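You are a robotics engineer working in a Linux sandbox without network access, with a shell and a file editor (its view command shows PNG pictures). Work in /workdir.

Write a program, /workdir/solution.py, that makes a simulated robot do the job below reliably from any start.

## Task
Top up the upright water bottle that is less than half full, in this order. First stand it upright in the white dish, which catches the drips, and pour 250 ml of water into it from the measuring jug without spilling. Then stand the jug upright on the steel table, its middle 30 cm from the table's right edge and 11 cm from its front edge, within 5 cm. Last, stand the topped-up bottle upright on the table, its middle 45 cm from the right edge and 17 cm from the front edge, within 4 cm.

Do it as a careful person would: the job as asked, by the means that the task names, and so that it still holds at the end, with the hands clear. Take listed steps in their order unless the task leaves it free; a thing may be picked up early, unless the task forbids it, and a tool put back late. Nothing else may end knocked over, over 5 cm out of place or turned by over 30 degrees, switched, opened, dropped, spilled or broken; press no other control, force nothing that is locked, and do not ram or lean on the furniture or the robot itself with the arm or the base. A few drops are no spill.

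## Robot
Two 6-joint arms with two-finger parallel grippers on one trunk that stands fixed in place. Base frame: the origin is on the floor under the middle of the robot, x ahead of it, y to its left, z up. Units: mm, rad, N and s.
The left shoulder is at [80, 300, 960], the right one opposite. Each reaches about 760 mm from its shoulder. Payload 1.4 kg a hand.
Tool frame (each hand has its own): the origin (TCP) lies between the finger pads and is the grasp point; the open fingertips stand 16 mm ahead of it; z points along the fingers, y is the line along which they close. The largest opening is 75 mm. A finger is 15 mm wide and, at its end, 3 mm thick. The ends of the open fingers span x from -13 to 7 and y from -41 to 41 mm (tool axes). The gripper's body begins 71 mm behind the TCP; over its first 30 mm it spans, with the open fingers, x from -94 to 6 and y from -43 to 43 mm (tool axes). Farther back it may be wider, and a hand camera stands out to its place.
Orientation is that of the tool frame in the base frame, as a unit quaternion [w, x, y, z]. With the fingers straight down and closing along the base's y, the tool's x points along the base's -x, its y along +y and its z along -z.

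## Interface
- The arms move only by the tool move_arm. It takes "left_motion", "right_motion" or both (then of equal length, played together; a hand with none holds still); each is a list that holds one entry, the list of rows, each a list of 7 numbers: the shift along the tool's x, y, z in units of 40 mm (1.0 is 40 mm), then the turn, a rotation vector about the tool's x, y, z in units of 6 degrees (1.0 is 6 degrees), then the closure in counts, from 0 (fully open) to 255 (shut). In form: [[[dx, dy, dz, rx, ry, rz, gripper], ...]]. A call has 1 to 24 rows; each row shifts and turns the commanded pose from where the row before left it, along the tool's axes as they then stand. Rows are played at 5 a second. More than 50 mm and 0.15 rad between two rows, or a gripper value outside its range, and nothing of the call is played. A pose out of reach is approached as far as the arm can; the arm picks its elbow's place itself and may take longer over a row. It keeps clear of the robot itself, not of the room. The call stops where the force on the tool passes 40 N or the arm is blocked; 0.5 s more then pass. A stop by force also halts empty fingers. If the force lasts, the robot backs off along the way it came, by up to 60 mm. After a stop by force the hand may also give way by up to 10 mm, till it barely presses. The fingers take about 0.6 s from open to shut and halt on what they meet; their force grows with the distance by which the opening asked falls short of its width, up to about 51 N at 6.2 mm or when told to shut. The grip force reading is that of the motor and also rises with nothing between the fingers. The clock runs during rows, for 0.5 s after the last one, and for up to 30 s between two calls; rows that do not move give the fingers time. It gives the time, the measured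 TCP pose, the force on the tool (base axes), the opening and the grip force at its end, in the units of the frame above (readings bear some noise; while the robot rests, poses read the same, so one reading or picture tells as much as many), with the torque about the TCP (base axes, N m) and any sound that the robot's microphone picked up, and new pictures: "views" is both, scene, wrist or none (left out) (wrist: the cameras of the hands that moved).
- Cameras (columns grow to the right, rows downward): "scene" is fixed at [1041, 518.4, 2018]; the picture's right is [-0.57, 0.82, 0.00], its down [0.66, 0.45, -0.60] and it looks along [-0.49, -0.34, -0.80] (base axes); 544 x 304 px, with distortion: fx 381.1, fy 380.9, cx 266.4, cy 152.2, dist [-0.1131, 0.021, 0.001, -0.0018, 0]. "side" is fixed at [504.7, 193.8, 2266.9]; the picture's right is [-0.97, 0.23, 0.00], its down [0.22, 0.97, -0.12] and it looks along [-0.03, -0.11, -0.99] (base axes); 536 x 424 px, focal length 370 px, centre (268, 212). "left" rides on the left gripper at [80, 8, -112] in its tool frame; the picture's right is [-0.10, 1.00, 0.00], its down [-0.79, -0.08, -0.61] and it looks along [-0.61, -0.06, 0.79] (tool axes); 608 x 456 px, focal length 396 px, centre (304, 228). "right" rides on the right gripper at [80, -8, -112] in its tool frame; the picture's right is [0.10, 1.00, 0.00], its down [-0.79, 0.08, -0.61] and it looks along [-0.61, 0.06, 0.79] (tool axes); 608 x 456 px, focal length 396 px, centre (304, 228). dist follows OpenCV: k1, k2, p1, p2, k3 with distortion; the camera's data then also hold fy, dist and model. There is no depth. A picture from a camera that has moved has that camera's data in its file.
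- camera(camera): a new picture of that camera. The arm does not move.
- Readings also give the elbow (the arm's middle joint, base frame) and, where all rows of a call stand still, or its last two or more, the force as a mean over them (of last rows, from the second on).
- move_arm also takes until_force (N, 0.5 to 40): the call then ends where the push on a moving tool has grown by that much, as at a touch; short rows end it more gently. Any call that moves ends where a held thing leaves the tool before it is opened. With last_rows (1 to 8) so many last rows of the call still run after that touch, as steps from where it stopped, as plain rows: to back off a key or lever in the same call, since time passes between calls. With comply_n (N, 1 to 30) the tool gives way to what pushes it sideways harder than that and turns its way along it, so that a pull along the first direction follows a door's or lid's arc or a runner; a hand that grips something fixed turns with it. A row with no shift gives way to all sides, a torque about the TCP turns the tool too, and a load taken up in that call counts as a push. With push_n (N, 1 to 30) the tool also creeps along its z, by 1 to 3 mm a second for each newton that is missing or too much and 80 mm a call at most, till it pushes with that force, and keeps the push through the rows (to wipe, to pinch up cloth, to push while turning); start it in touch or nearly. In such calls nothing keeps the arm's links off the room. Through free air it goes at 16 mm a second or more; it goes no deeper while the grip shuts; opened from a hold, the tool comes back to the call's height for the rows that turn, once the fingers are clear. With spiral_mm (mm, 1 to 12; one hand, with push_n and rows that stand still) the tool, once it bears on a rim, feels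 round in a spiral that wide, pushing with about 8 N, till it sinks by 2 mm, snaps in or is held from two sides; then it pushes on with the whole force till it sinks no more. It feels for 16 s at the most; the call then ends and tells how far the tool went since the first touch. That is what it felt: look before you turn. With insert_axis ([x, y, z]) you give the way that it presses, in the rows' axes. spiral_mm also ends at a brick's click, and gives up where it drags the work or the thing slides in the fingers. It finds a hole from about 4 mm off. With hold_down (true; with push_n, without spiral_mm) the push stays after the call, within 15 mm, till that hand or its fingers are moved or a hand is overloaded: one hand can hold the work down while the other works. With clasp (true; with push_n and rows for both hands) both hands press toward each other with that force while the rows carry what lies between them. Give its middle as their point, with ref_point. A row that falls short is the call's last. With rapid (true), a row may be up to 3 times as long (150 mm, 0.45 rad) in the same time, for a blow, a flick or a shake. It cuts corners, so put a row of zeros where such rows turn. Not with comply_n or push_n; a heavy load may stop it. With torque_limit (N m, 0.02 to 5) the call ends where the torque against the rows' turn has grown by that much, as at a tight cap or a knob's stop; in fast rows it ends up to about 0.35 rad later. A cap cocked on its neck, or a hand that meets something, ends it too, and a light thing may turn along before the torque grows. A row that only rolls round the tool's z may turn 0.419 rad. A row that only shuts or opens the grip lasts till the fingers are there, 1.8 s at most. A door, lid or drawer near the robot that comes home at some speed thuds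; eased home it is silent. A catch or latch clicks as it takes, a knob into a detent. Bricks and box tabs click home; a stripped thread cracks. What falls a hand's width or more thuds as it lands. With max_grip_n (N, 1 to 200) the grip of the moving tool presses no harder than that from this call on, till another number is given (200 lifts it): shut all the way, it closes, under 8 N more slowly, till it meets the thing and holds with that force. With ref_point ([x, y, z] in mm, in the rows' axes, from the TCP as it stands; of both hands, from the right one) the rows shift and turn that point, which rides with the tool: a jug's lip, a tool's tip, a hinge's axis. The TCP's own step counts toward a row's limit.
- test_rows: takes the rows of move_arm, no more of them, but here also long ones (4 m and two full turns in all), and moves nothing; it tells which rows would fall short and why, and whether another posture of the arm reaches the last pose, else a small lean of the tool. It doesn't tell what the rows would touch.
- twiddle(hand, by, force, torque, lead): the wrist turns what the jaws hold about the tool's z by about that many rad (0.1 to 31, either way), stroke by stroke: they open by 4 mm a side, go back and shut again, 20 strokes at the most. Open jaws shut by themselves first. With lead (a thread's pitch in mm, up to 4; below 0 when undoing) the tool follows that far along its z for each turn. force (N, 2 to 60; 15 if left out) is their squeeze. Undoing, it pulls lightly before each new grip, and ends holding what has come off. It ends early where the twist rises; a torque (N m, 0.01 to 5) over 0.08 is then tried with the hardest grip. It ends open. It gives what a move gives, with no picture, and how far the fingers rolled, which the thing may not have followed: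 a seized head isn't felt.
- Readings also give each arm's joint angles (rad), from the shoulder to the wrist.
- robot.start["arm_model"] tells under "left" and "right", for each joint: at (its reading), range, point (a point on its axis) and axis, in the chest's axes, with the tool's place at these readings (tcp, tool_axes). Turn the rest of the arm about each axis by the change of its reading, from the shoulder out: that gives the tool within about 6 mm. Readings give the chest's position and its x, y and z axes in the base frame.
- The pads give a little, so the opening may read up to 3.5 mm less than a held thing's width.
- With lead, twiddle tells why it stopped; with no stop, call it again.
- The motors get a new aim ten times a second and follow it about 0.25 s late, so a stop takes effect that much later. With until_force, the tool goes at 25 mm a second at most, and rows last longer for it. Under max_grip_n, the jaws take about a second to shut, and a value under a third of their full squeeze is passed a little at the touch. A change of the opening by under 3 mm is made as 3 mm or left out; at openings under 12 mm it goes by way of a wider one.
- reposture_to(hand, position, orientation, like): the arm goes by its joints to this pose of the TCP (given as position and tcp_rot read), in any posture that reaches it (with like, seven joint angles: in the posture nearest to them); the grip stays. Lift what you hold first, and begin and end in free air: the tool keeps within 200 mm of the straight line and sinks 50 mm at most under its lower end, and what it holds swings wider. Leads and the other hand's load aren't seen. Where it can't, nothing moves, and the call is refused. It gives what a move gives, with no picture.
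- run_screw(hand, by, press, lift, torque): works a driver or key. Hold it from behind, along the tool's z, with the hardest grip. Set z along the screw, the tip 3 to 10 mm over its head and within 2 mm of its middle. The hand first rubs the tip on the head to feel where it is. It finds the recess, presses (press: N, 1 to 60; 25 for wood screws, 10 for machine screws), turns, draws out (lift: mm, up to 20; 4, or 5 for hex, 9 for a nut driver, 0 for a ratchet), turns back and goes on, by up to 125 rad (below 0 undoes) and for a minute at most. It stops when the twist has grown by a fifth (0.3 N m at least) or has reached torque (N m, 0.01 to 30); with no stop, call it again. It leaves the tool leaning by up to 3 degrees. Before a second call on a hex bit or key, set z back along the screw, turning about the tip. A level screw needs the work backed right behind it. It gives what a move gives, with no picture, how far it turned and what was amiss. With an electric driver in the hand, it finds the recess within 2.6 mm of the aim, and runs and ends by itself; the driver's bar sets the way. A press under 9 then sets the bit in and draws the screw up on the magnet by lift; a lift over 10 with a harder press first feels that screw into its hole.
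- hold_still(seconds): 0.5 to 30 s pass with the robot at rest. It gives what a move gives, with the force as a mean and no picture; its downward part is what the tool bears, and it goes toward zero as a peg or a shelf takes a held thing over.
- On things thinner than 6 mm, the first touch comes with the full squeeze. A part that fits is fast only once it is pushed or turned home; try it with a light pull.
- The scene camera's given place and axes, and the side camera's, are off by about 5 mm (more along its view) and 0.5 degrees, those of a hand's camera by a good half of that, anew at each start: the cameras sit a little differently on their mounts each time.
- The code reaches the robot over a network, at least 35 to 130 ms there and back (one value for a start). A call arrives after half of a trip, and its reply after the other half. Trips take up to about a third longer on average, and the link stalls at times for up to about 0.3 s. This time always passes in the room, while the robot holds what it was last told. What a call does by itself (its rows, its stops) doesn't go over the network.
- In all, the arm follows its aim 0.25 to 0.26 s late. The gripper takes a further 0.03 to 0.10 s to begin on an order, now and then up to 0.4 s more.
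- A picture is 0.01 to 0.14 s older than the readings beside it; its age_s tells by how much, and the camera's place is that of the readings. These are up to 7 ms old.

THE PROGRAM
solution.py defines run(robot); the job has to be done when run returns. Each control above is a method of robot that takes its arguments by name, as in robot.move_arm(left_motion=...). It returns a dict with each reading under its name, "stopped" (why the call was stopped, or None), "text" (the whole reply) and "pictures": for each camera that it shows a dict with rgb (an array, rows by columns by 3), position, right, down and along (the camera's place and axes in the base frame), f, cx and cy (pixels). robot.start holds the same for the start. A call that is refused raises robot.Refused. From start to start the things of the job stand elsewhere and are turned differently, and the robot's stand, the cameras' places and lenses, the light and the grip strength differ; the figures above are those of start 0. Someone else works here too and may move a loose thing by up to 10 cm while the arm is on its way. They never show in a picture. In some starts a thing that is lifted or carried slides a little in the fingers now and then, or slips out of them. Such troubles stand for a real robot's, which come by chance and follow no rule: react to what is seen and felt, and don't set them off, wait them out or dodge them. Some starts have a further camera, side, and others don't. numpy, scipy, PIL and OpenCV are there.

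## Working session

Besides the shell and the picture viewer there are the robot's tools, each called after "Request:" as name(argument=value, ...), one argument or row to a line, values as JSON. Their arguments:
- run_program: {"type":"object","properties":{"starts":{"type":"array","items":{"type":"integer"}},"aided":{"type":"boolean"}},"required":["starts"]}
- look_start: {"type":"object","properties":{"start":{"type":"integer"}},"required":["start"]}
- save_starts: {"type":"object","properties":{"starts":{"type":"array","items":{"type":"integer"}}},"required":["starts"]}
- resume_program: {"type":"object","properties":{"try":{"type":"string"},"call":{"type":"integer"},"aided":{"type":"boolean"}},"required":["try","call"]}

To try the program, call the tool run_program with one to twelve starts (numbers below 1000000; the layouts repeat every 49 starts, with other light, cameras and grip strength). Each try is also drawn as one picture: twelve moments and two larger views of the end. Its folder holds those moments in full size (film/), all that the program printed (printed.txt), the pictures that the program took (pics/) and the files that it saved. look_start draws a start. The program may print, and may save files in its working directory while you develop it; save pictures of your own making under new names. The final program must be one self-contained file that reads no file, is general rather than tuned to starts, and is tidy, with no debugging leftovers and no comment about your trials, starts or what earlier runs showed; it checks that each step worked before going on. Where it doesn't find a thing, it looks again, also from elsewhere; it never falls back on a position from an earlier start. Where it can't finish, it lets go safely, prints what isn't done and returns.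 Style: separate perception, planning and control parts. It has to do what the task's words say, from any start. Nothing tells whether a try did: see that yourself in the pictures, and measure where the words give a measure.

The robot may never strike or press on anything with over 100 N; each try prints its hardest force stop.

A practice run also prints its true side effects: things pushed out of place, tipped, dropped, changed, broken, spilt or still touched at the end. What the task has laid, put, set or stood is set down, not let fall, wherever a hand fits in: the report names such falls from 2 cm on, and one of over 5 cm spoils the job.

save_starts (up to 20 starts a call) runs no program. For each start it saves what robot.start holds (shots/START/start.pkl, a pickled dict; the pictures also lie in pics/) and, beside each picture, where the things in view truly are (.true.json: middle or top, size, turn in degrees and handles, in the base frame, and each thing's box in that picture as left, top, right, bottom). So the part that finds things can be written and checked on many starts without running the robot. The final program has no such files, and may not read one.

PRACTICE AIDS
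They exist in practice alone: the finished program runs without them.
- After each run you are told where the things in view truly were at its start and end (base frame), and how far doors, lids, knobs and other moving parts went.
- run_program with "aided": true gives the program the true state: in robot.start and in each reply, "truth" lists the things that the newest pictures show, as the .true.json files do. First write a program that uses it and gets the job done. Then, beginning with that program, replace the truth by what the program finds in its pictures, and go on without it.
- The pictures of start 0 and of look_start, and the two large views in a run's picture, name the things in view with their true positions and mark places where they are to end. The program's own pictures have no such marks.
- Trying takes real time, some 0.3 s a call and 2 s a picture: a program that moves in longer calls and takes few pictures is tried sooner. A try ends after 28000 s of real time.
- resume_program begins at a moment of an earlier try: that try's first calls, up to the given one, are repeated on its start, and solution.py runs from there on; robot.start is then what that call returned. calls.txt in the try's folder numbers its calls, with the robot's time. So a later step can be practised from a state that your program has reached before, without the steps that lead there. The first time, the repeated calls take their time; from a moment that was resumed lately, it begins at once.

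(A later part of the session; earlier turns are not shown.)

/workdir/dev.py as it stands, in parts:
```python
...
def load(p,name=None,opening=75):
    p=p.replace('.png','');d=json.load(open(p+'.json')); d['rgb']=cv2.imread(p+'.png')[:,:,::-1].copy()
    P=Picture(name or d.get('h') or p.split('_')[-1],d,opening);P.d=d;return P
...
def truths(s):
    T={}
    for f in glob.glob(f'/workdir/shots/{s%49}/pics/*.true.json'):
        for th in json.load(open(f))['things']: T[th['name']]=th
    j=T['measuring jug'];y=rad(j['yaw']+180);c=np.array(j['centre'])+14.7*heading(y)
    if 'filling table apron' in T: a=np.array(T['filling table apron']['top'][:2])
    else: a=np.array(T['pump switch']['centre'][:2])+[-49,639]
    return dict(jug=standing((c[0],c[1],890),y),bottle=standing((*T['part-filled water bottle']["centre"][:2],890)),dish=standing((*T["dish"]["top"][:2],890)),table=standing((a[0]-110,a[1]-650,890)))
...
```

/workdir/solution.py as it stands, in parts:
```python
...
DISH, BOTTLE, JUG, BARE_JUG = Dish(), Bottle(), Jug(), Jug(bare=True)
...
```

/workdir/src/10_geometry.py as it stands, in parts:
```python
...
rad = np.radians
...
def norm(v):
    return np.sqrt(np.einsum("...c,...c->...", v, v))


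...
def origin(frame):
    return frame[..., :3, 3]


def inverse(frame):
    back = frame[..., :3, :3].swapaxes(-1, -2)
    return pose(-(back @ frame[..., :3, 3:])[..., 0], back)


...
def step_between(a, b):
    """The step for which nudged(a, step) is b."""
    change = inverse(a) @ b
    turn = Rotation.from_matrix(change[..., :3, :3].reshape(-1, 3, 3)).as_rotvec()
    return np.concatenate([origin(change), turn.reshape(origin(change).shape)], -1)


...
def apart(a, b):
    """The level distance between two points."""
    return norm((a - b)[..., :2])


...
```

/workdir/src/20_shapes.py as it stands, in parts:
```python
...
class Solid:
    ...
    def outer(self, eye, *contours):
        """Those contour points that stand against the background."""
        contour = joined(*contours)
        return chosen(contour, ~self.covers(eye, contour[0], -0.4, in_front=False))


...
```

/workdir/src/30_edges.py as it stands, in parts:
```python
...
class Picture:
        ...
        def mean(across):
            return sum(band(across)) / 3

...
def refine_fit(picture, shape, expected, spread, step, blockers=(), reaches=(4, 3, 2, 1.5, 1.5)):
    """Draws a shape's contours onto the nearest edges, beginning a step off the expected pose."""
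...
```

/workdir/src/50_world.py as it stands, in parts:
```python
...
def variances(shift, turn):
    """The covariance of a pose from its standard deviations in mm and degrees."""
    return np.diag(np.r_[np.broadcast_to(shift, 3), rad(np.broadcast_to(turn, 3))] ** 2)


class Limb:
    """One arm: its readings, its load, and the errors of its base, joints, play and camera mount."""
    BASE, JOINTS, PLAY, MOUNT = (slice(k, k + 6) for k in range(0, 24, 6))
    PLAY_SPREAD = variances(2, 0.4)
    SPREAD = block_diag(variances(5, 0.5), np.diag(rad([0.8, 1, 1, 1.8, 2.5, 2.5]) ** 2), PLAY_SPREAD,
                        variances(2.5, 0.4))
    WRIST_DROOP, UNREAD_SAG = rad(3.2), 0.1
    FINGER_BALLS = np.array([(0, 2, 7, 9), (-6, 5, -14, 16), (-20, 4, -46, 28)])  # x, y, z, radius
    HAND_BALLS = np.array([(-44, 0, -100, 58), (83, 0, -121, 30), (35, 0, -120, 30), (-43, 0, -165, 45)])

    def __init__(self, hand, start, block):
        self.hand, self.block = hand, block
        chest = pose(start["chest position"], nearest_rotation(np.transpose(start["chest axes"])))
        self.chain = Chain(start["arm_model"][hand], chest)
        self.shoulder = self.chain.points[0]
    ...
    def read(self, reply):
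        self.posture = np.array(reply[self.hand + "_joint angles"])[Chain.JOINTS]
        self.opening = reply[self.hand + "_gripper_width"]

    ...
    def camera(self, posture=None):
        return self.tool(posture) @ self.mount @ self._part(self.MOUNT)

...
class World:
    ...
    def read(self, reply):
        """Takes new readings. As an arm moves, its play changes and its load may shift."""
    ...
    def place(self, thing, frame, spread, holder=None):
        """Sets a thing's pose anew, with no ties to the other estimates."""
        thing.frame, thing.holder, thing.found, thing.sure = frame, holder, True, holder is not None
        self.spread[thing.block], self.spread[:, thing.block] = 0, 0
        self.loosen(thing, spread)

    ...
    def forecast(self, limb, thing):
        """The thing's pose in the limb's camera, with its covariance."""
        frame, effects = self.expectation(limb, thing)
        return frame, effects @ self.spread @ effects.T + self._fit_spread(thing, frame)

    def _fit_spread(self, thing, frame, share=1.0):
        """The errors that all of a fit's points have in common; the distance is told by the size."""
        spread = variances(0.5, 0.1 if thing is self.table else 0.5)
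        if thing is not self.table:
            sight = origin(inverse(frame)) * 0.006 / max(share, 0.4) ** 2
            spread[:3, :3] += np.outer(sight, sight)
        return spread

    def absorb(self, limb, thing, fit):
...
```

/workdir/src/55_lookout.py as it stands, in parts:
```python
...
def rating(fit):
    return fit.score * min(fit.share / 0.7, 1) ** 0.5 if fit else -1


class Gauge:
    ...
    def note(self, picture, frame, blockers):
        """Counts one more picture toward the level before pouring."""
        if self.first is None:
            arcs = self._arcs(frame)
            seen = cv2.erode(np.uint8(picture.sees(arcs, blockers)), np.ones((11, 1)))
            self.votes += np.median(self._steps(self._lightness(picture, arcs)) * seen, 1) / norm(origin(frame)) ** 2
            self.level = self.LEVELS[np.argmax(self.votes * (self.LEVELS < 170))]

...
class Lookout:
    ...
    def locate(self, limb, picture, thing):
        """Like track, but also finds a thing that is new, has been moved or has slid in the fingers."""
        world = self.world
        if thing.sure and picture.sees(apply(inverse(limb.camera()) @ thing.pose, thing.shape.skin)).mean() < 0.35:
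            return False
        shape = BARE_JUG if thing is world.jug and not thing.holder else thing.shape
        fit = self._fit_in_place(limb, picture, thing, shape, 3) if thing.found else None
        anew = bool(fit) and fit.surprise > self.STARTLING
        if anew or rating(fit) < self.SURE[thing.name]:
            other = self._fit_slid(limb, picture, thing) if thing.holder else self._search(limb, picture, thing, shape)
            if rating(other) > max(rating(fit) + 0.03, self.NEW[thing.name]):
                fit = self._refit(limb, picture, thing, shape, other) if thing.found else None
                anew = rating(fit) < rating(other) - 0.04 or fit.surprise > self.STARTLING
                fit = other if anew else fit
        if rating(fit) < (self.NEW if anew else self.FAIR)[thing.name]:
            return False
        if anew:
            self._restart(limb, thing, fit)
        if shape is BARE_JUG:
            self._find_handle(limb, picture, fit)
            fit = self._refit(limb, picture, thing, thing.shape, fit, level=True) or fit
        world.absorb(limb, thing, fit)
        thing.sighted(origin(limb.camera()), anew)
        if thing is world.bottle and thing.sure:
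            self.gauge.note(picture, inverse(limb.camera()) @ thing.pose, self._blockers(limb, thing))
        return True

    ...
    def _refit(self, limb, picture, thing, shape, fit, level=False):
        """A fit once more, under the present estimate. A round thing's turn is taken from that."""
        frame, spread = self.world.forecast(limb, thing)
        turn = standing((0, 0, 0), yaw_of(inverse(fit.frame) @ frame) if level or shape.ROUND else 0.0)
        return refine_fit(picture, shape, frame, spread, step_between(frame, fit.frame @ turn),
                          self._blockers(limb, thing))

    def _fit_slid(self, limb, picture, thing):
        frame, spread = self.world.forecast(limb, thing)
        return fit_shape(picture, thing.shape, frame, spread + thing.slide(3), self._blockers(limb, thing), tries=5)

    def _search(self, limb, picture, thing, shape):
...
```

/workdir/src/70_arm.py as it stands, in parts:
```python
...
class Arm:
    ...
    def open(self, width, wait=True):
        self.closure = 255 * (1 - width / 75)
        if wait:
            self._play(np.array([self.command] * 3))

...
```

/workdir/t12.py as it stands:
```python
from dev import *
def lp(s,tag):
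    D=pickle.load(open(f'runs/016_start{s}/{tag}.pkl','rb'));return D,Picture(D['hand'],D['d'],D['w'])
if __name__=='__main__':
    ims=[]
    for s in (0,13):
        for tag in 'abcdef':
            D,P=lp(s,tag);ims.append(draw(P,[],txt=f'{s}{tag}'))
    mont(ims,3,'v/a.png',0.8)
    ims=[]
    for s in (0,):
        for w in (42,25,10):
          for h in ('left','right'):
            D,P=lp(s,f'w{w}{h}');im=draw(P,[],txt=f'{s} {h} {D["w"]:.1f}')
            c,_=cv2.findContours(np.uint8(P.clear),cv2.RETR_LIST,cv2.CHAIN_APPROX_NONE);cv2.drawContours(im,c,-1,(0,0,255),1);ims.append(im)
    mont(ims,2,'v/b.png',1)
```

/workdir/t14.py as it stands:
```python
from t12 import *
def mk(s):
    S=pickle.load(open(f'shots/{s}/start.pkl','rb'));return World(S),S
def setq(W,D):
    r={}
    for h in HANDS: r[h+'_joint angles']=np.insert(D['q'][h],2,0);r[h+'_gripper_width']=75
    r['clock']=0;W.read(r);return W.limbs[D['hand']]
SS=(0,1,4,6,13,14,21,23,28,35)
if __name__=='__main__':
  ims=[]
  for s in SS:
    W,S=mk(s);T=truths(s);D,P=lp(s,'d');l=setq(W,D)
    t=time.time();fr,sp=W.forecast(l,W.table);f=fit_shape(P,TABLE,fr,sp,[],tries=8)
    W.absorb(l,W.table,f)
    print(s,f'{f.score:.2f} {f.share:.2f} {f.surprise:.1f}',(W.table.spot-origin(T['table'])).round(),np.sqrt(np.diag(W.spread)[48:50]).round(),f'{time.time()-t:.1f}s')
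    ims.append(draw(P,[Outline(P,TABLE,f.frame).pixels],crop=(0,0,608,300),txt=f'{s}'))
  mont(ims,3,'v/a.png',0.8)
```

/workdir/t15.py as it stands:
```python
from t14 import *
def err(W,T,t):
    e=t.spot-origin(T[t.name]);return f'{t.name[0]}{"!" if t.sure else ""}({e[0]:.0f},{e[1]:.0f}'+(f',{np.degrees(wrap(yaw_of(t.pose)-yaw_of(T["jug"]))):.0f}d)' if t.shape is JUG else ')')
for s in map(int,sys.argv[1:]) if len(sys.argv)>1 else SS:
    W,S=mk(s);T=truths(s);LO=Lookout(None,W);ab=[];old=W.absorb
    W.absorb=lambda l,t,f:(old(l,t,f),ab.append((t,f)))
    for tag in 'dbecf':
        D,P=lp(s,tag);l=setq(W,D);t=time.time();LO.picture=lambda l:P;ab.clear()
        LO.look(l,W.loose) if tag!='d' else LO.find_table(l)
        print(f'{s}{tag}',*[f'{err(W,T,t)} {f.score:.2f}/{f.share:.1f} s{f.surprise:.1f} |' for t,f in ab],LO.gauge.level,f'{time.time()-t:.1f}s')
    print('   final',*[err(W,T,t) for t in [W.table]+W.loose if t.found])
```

```bash
cd /workdir; cat > t25.py <<'E'
from t14 import *
REF=pickle.load(open('ref16.pkl','rb'));E={'left':[],'right':[]}
for s in SS:
    W,S=mk(s);T=truths(s)
    W.place(W.table,T['table'],variances((3,3,.2),.05));W.jug.shape=JUG
    for t in W.loose: W.place(t,T[t.name],variances((1,1,.5),(.2,.2,.5)))
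    out=''
    for tag in 'dbecf':
        R=[r for r in REF if r['s']==s and r['tag']==tag][0];D,P=lp(s,tag);l=setq(W,D);c0=l.camera()
        for th in [W.dish,W.table,W.bottle,W.jug]:
            if th.name not in R: continue
            fr,sp=W.forecast(l,th);f=refine_fit(P,th.shape,fr,sp,step_between(fr,R[th.name][0]))
            if f: W.absorb(l,th,f)
        d=step_between(c0,l.camera());out+=f' {tag}:{norm(d[:3]):.0f}mm/{np.degrees(norm(d[3:])):.1f}'
    print(s,out)
    for h,l in W.limbs.items(): E[h].append(l.error*np.r_[[1]*3,[57.3]*9,[1]*3,[57.3]*3,[1]*3,[57.3]*3])
np.set_printoptions(precision=1)
for h in E: print(h);print(np.array(E[h])[:,:12]);print(np.mean(E[h],0));print(np.std(E[h],0))
E
timeout 550 python3 t25.py
```

```text
0  d:14mm/1.0 b:7mm/1.3 e:4mm/0.6 c:8mm/0.9 f:3mm/0.8
1  d:15mm/6.2 b:8mm/1.3 e:3mm/0.6 c:11mm/4.4 f:1mm/0.7
4  d:17mm/4.6 b:2mm/0.7 e:4mm/0.5 c:20mm/6.3 f:8mm/0.5
6  d:15mm/3.8 b:8mm/2.0 e:4mm/0.2 c:12mm/4.4 f:2mm/0.5
13  d:15mm/2.2 b:8mm/0.7 e:4mm/0.3 c:11mm/8.4 f:1mm/0.8
14  d:7mm/4.7 b:8mm/1.4 e:4mm/0.1 c:6mm/3.8 f:2mm/0.3
21  d:7mm/1.5 b:3mm/2.0 e:9mm/1.4 c:15mm/1.4 f:4mm/0.4
23  d:15mm/5.7 b:10mm/3.0 e:12mm/2.1 c:16mm/6.6 f:4mm/0.7
28  d:12mm/2.1 b:14mm/0.5 e:3mm/0.6 c:6mm/4.6 f:1mm/0.5
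35  d:23mm/1.2 b:13mm/1.0 e:3mm/0.8 c:6mm/2.9 f:2mm/0.6
left
[[ 4.1  2.3 -0.7  0.1 -0.1  0.2 -0.4  0.3  0.3  2.9 -0.7 -1.2]
 [-1.3 -4.2  0.1  0.3 -0.3 -0.2  0.4 -0.3 -0.7  0.4  0.9 -2.3]
 [-4.1 -2.4 -1.2 -0.  -0.3 -0.1  0.3 -0.7 -0.8  0.6  1.9  3.3]
 [ 2.8 -4.9  1.7  0.4 -0.2 -0.   0.   0.4 -0.3  1.8  2.9 -2.2]
 [-3.3 -1.9 -2.3 -0.1 -0.4  0.  -0.1 -1.6 -1.2 -1.6 -1.   0.9]
 [ 0.3 -1.  -1.5 -0.  -0.2  0.  -0.  -0.4 -0.5  0.7 -0.9 -0.3]
 [ 5.5 -0.6 -1.   0.2  0.2  0.1 -0.2  0.9  0.2  2.1  0.2 -1.4]
 [-3.7 -4.6 -1.2  0.1 -0.5 -0.1  0.2 -0.7 -0.9 -0.5  0.7  2.1]
 [ 4.3  3.6 -0.9 -0.3  0.3  0.2 -0.5  0.1  0.1  3.1 -1.7  3.3]
 [ 0.7 -0.6 -0.2  0.1 -0.3 -0.   0.1  0.1 -0.3  1.6 -0.7 -1.4]]
[ 0.5 -1.4 -0.7  0.1 -0.2  0.  -0.  -0.2 -0.4  1.1  0.2  0.1  0.1 -0.   0.2 -0.1 -0.   0.1 -0.4  0.   0.1 -0.1 -0.   0. ]
[3.4 2.7 1.  0.2 0.2 0.1 0.3 0.7 0.5 1.4 1.4 2.1 0.3 0.6 0.3 0.1 0.2 0.1 1.1 0.5 0.5 0.1 0.1 0.1]
right
[[  3.6   2.6  -0.9   0.3   0.1   0.    0.1   1.1  -0.1   1.1   0.   -0.5]
 [  1.5   0.2  -1.1   0.2   0.2   0.3   0.7   0.6  -0.5   0.2   1.2  -4.2]
 [ -1.9   1.3  -1.5  -0.3  -0.3   0.1   0.2  -0.5  -0.6  -0.1   0.5  -1.2]
 [  1.3   0.2  -0.7   0.2   0.1   0.    0.1   0.2  -0.7   0.3   1.   -0.9]
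 [  4.    2.5  -2.4   0.2   0.1  -0.   -0.    1.1  -0.    1.1  -0.4  -1.9]
 [ -2.7  -1.1  -1.5   0.1  -0.1   0.1   0.2   0.1  -0.7   0.   -0.1  -1.8]
 [ 10.4   3.8   1.5  -0.1  -0.3  -0.   -0.1   0.1   0.2   4.2   0.9  -2.1]
 [-10.   -1.4  -3.2   0.3   0.3   0.2   0.6  -0.2  -1.4  -3.    0.7   2.6]
 [  7.1   1.    2.   -0.   -0.1   0.    0.1   0.3  -0.1   2.8   0.6  -2. ]
 [  9.2   3.6  -2.    0.1   0.2   0.    0.    1.    0.1   2.3   1.    0.1]]
[ 2.3  1.3 -1.   0.1  0.   0.1  0.2  0.4 -0.4  0.9  0.6 -1.2 -0.   0.  -0.   0.  -0.  -0.  -0.   0.8  1.6 -0.  -0.1 -0.1]
[5.8 1.7 1.5 0.2 0.2 0.1 0.2 0.5 0.5 1.9 0.5 1.7 0.  0.  0.  0.  0.  0.  0.7 0.7 1.  0.2 0.1 0.1]
```

```bash
cd /workdir; cat > ed.py <<'E'
def sub(p,a,b,n=1):
    p=p if p.startswith('/') else '/workdir/'+p
    s=open(p).read();assert a in s,(p,a);open(p,'w').write(s.replace(a,b,n))
def cut(p,a,b,new):
    "replace from the start of a up to the start of b (None: the end)"
    p=p if p.startswith('/') else '/workdir/'+p
    s=open(p).read();i=s.index(a);j=len(s) if b is None else s.index(b,i+1);open(p,'w').write(s[:i]+new+s[j:])
E
python3 - <<'E'
from ed import *
p='src/50_world.py'
sub(p,"rad([0.8, 1, 1, 1.8, 2.5, 2.5])","rad([0.8, 1, 1, 2.6, 2.3, 2.7])")
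sub(p,"rad(3.2), 0.1","rad(1.5), 0.1")
sub(p,'''        spread = variances(0.5, 0.1 if thing is self.table else 0.5)
        if thing is not self.table:
            sight = origin(inverse(frame)) * 0.006 / max(share, 0.4) ** 2
            spread[:3, :3] += np.outer(sight, sight)
        return spread
''','''        if thing is self.table:
            return variances(0.7, 0.15)
        spread = variances(0.5, (0.5, 0.5, 0.8 if thing.holder else 2.0))
        sight = origin(inverse(frame)) * 0.006 / max(share, 0.4) ** 2
        spread[:3, :3] += np.outer(sight, sight)
        return spread
''')
p='src/55_lookout.py'
cut(p,"        anew = bool(fit) and fit.surprise","        if anew:\n",'''        fit = None if fit and fit.share < 0.3 else fit
        anew = bool(fit) and fit.surprise > self.STARTLING
        if anew or rating(fit) < self.SURE[thing.name]:
            other = self._fit_slid(limb, picture, thing) if thing.holder else self._search(limb, picture, thing, shape)
            if rating(other) > max(rating(fit) + 0.03, self.NEW[thing.name]):
                fit = self._refit(limb, picture, thing, shape, other) if thing.found else None
                anew = rating(fit) < rating(other) - 0.04 or fit.surprise > self.STARTLING
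                fit = other if anew else fit
        if rating(fit) < (self.NEW if anew else self.FAIR)[thing.name]:
            return False
        if anew and thing.sure and not thing.holder and apart(origin(limb.camera() @ fit.frame), thing.spot) < 15:
            return True
''')
sub(p,"self.votes * (self.LEVELS < 170)","self.votes * (self.LEVELS < 130)")
E
timeout 550 python3 t15.py | grep -E "final|^23|^4|^21"
```

```text
   final t(-7,-2) d!(-8,-4) b!(-7,-4) j!(-9,-3,-0d)
   final t(-1,8) d!(0,3) b!(2,4) j!(5,3,-3d)
4d t(13,-0) 0.52/1.0 s2.1 | None 0.9s
4b t(7,-1) 0.76/0.1 s0.5 | j(4,0,1d) 0.32/1.0 s0.5 | None 2.4s
4e t(6,0) 0.51/0.3 s1.1 | b(4,1) 0.42/1.0 s1.4 | None 2.0s
4c b!(5,-1) 0.34/0.8 s1.3 | j!(3,3,1d) 0.22/1.0 s1.4 | t(7,2) 0.37/0.4 s1.0 | 74.0 2.1s
4f j!(4,3,1d) 0.23/1.0 s1.1 | t(8,2) 0.38/0.5 s0.3 | 74.0 1.3s
   final t(8,2) b!(6,-0) j!(4,3,1d)
   final t(-3,9) d!(-4,3) b!(-2,3) j!(-4,4,-1d)
   final t(3,-2) d!(3,-2) b!(4,-2) j!(2,-3,-0d)
   final t(4,9) d!(4,1) b!(5,1) j!(4,2,0d)
21d t(4,-2) 0.43/1.0 s0.8 | None 1.0s
21b t(-5,-11) 0.70/0.1 s1.0 | d(-6,-1) 0.66/0.6 s2.2 | j(-4,-0,-6d) 0.28/1.0 s1.1 | None 2.0s
21e d!(-11,-2) 0.51/1.0 s1.1 | t(-10,-10) 0.63/0.2 s1.3 | b(-10,-1) 0.39/0.8 s0.6 | None 1.8s
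21c d!(-11,-0) 0.57/1.0 s1.4 | b!(-11,0) 0.33/1.0 s0.9 | j!(-11,0,-5d) 0.30/1.0 s1.2 | t(-10,-6) 0.29/0.4 s1.4 | 73.0 1.6s
21f d!(-11,-2) 0.57/1.0 s1.0 | j!(-11,-2,-5d) 0.42/1.0 s0.8 | t(-10,-5) 0.28/0.6 s1.1 | 73.0 1.0s
   final t(-10,-5) d!(-11,-2) b!(-11,-2) j!(-11,-2,-5d)
23d t(-15,5) 0.56/0.8 s2.4 | None 0.9s
23b t(-3,7) 0.75/0.3 s2.7 | None 2.2s
23e t(17,8) 0.51/0.1 s1.9 | b(22,3) 0.34/1.0 s1.7 | j(17,0,-0d) 0.46/0.9 s1.4 | None 2.2s
23c b!(18,3) 0.44/0.8 s1.8 | j!(15,2,-0d) 0.43/0.9 s0.5 | t(16,9) 0.39/0.5 s0.8 | d(16,2) 0.62/0.6 s0.9 | 74.0 1.2s
23f j!(16,2,-0d) 0.44/0.9 s1.0 | t(16,9) 0.47/0.4 s0.9 | 74.0 0.9s
   final t(16,9) d(16,2) b!(19,3) j!(16,2,-0d)
   final t(-11,2) d!(-11,-4) b!(-9,-4) j!(-12,-3,2d)
   final t(-9,-6) d!(-9,-5) b!(-9,-5) j!(-10,-6,-0d)
```

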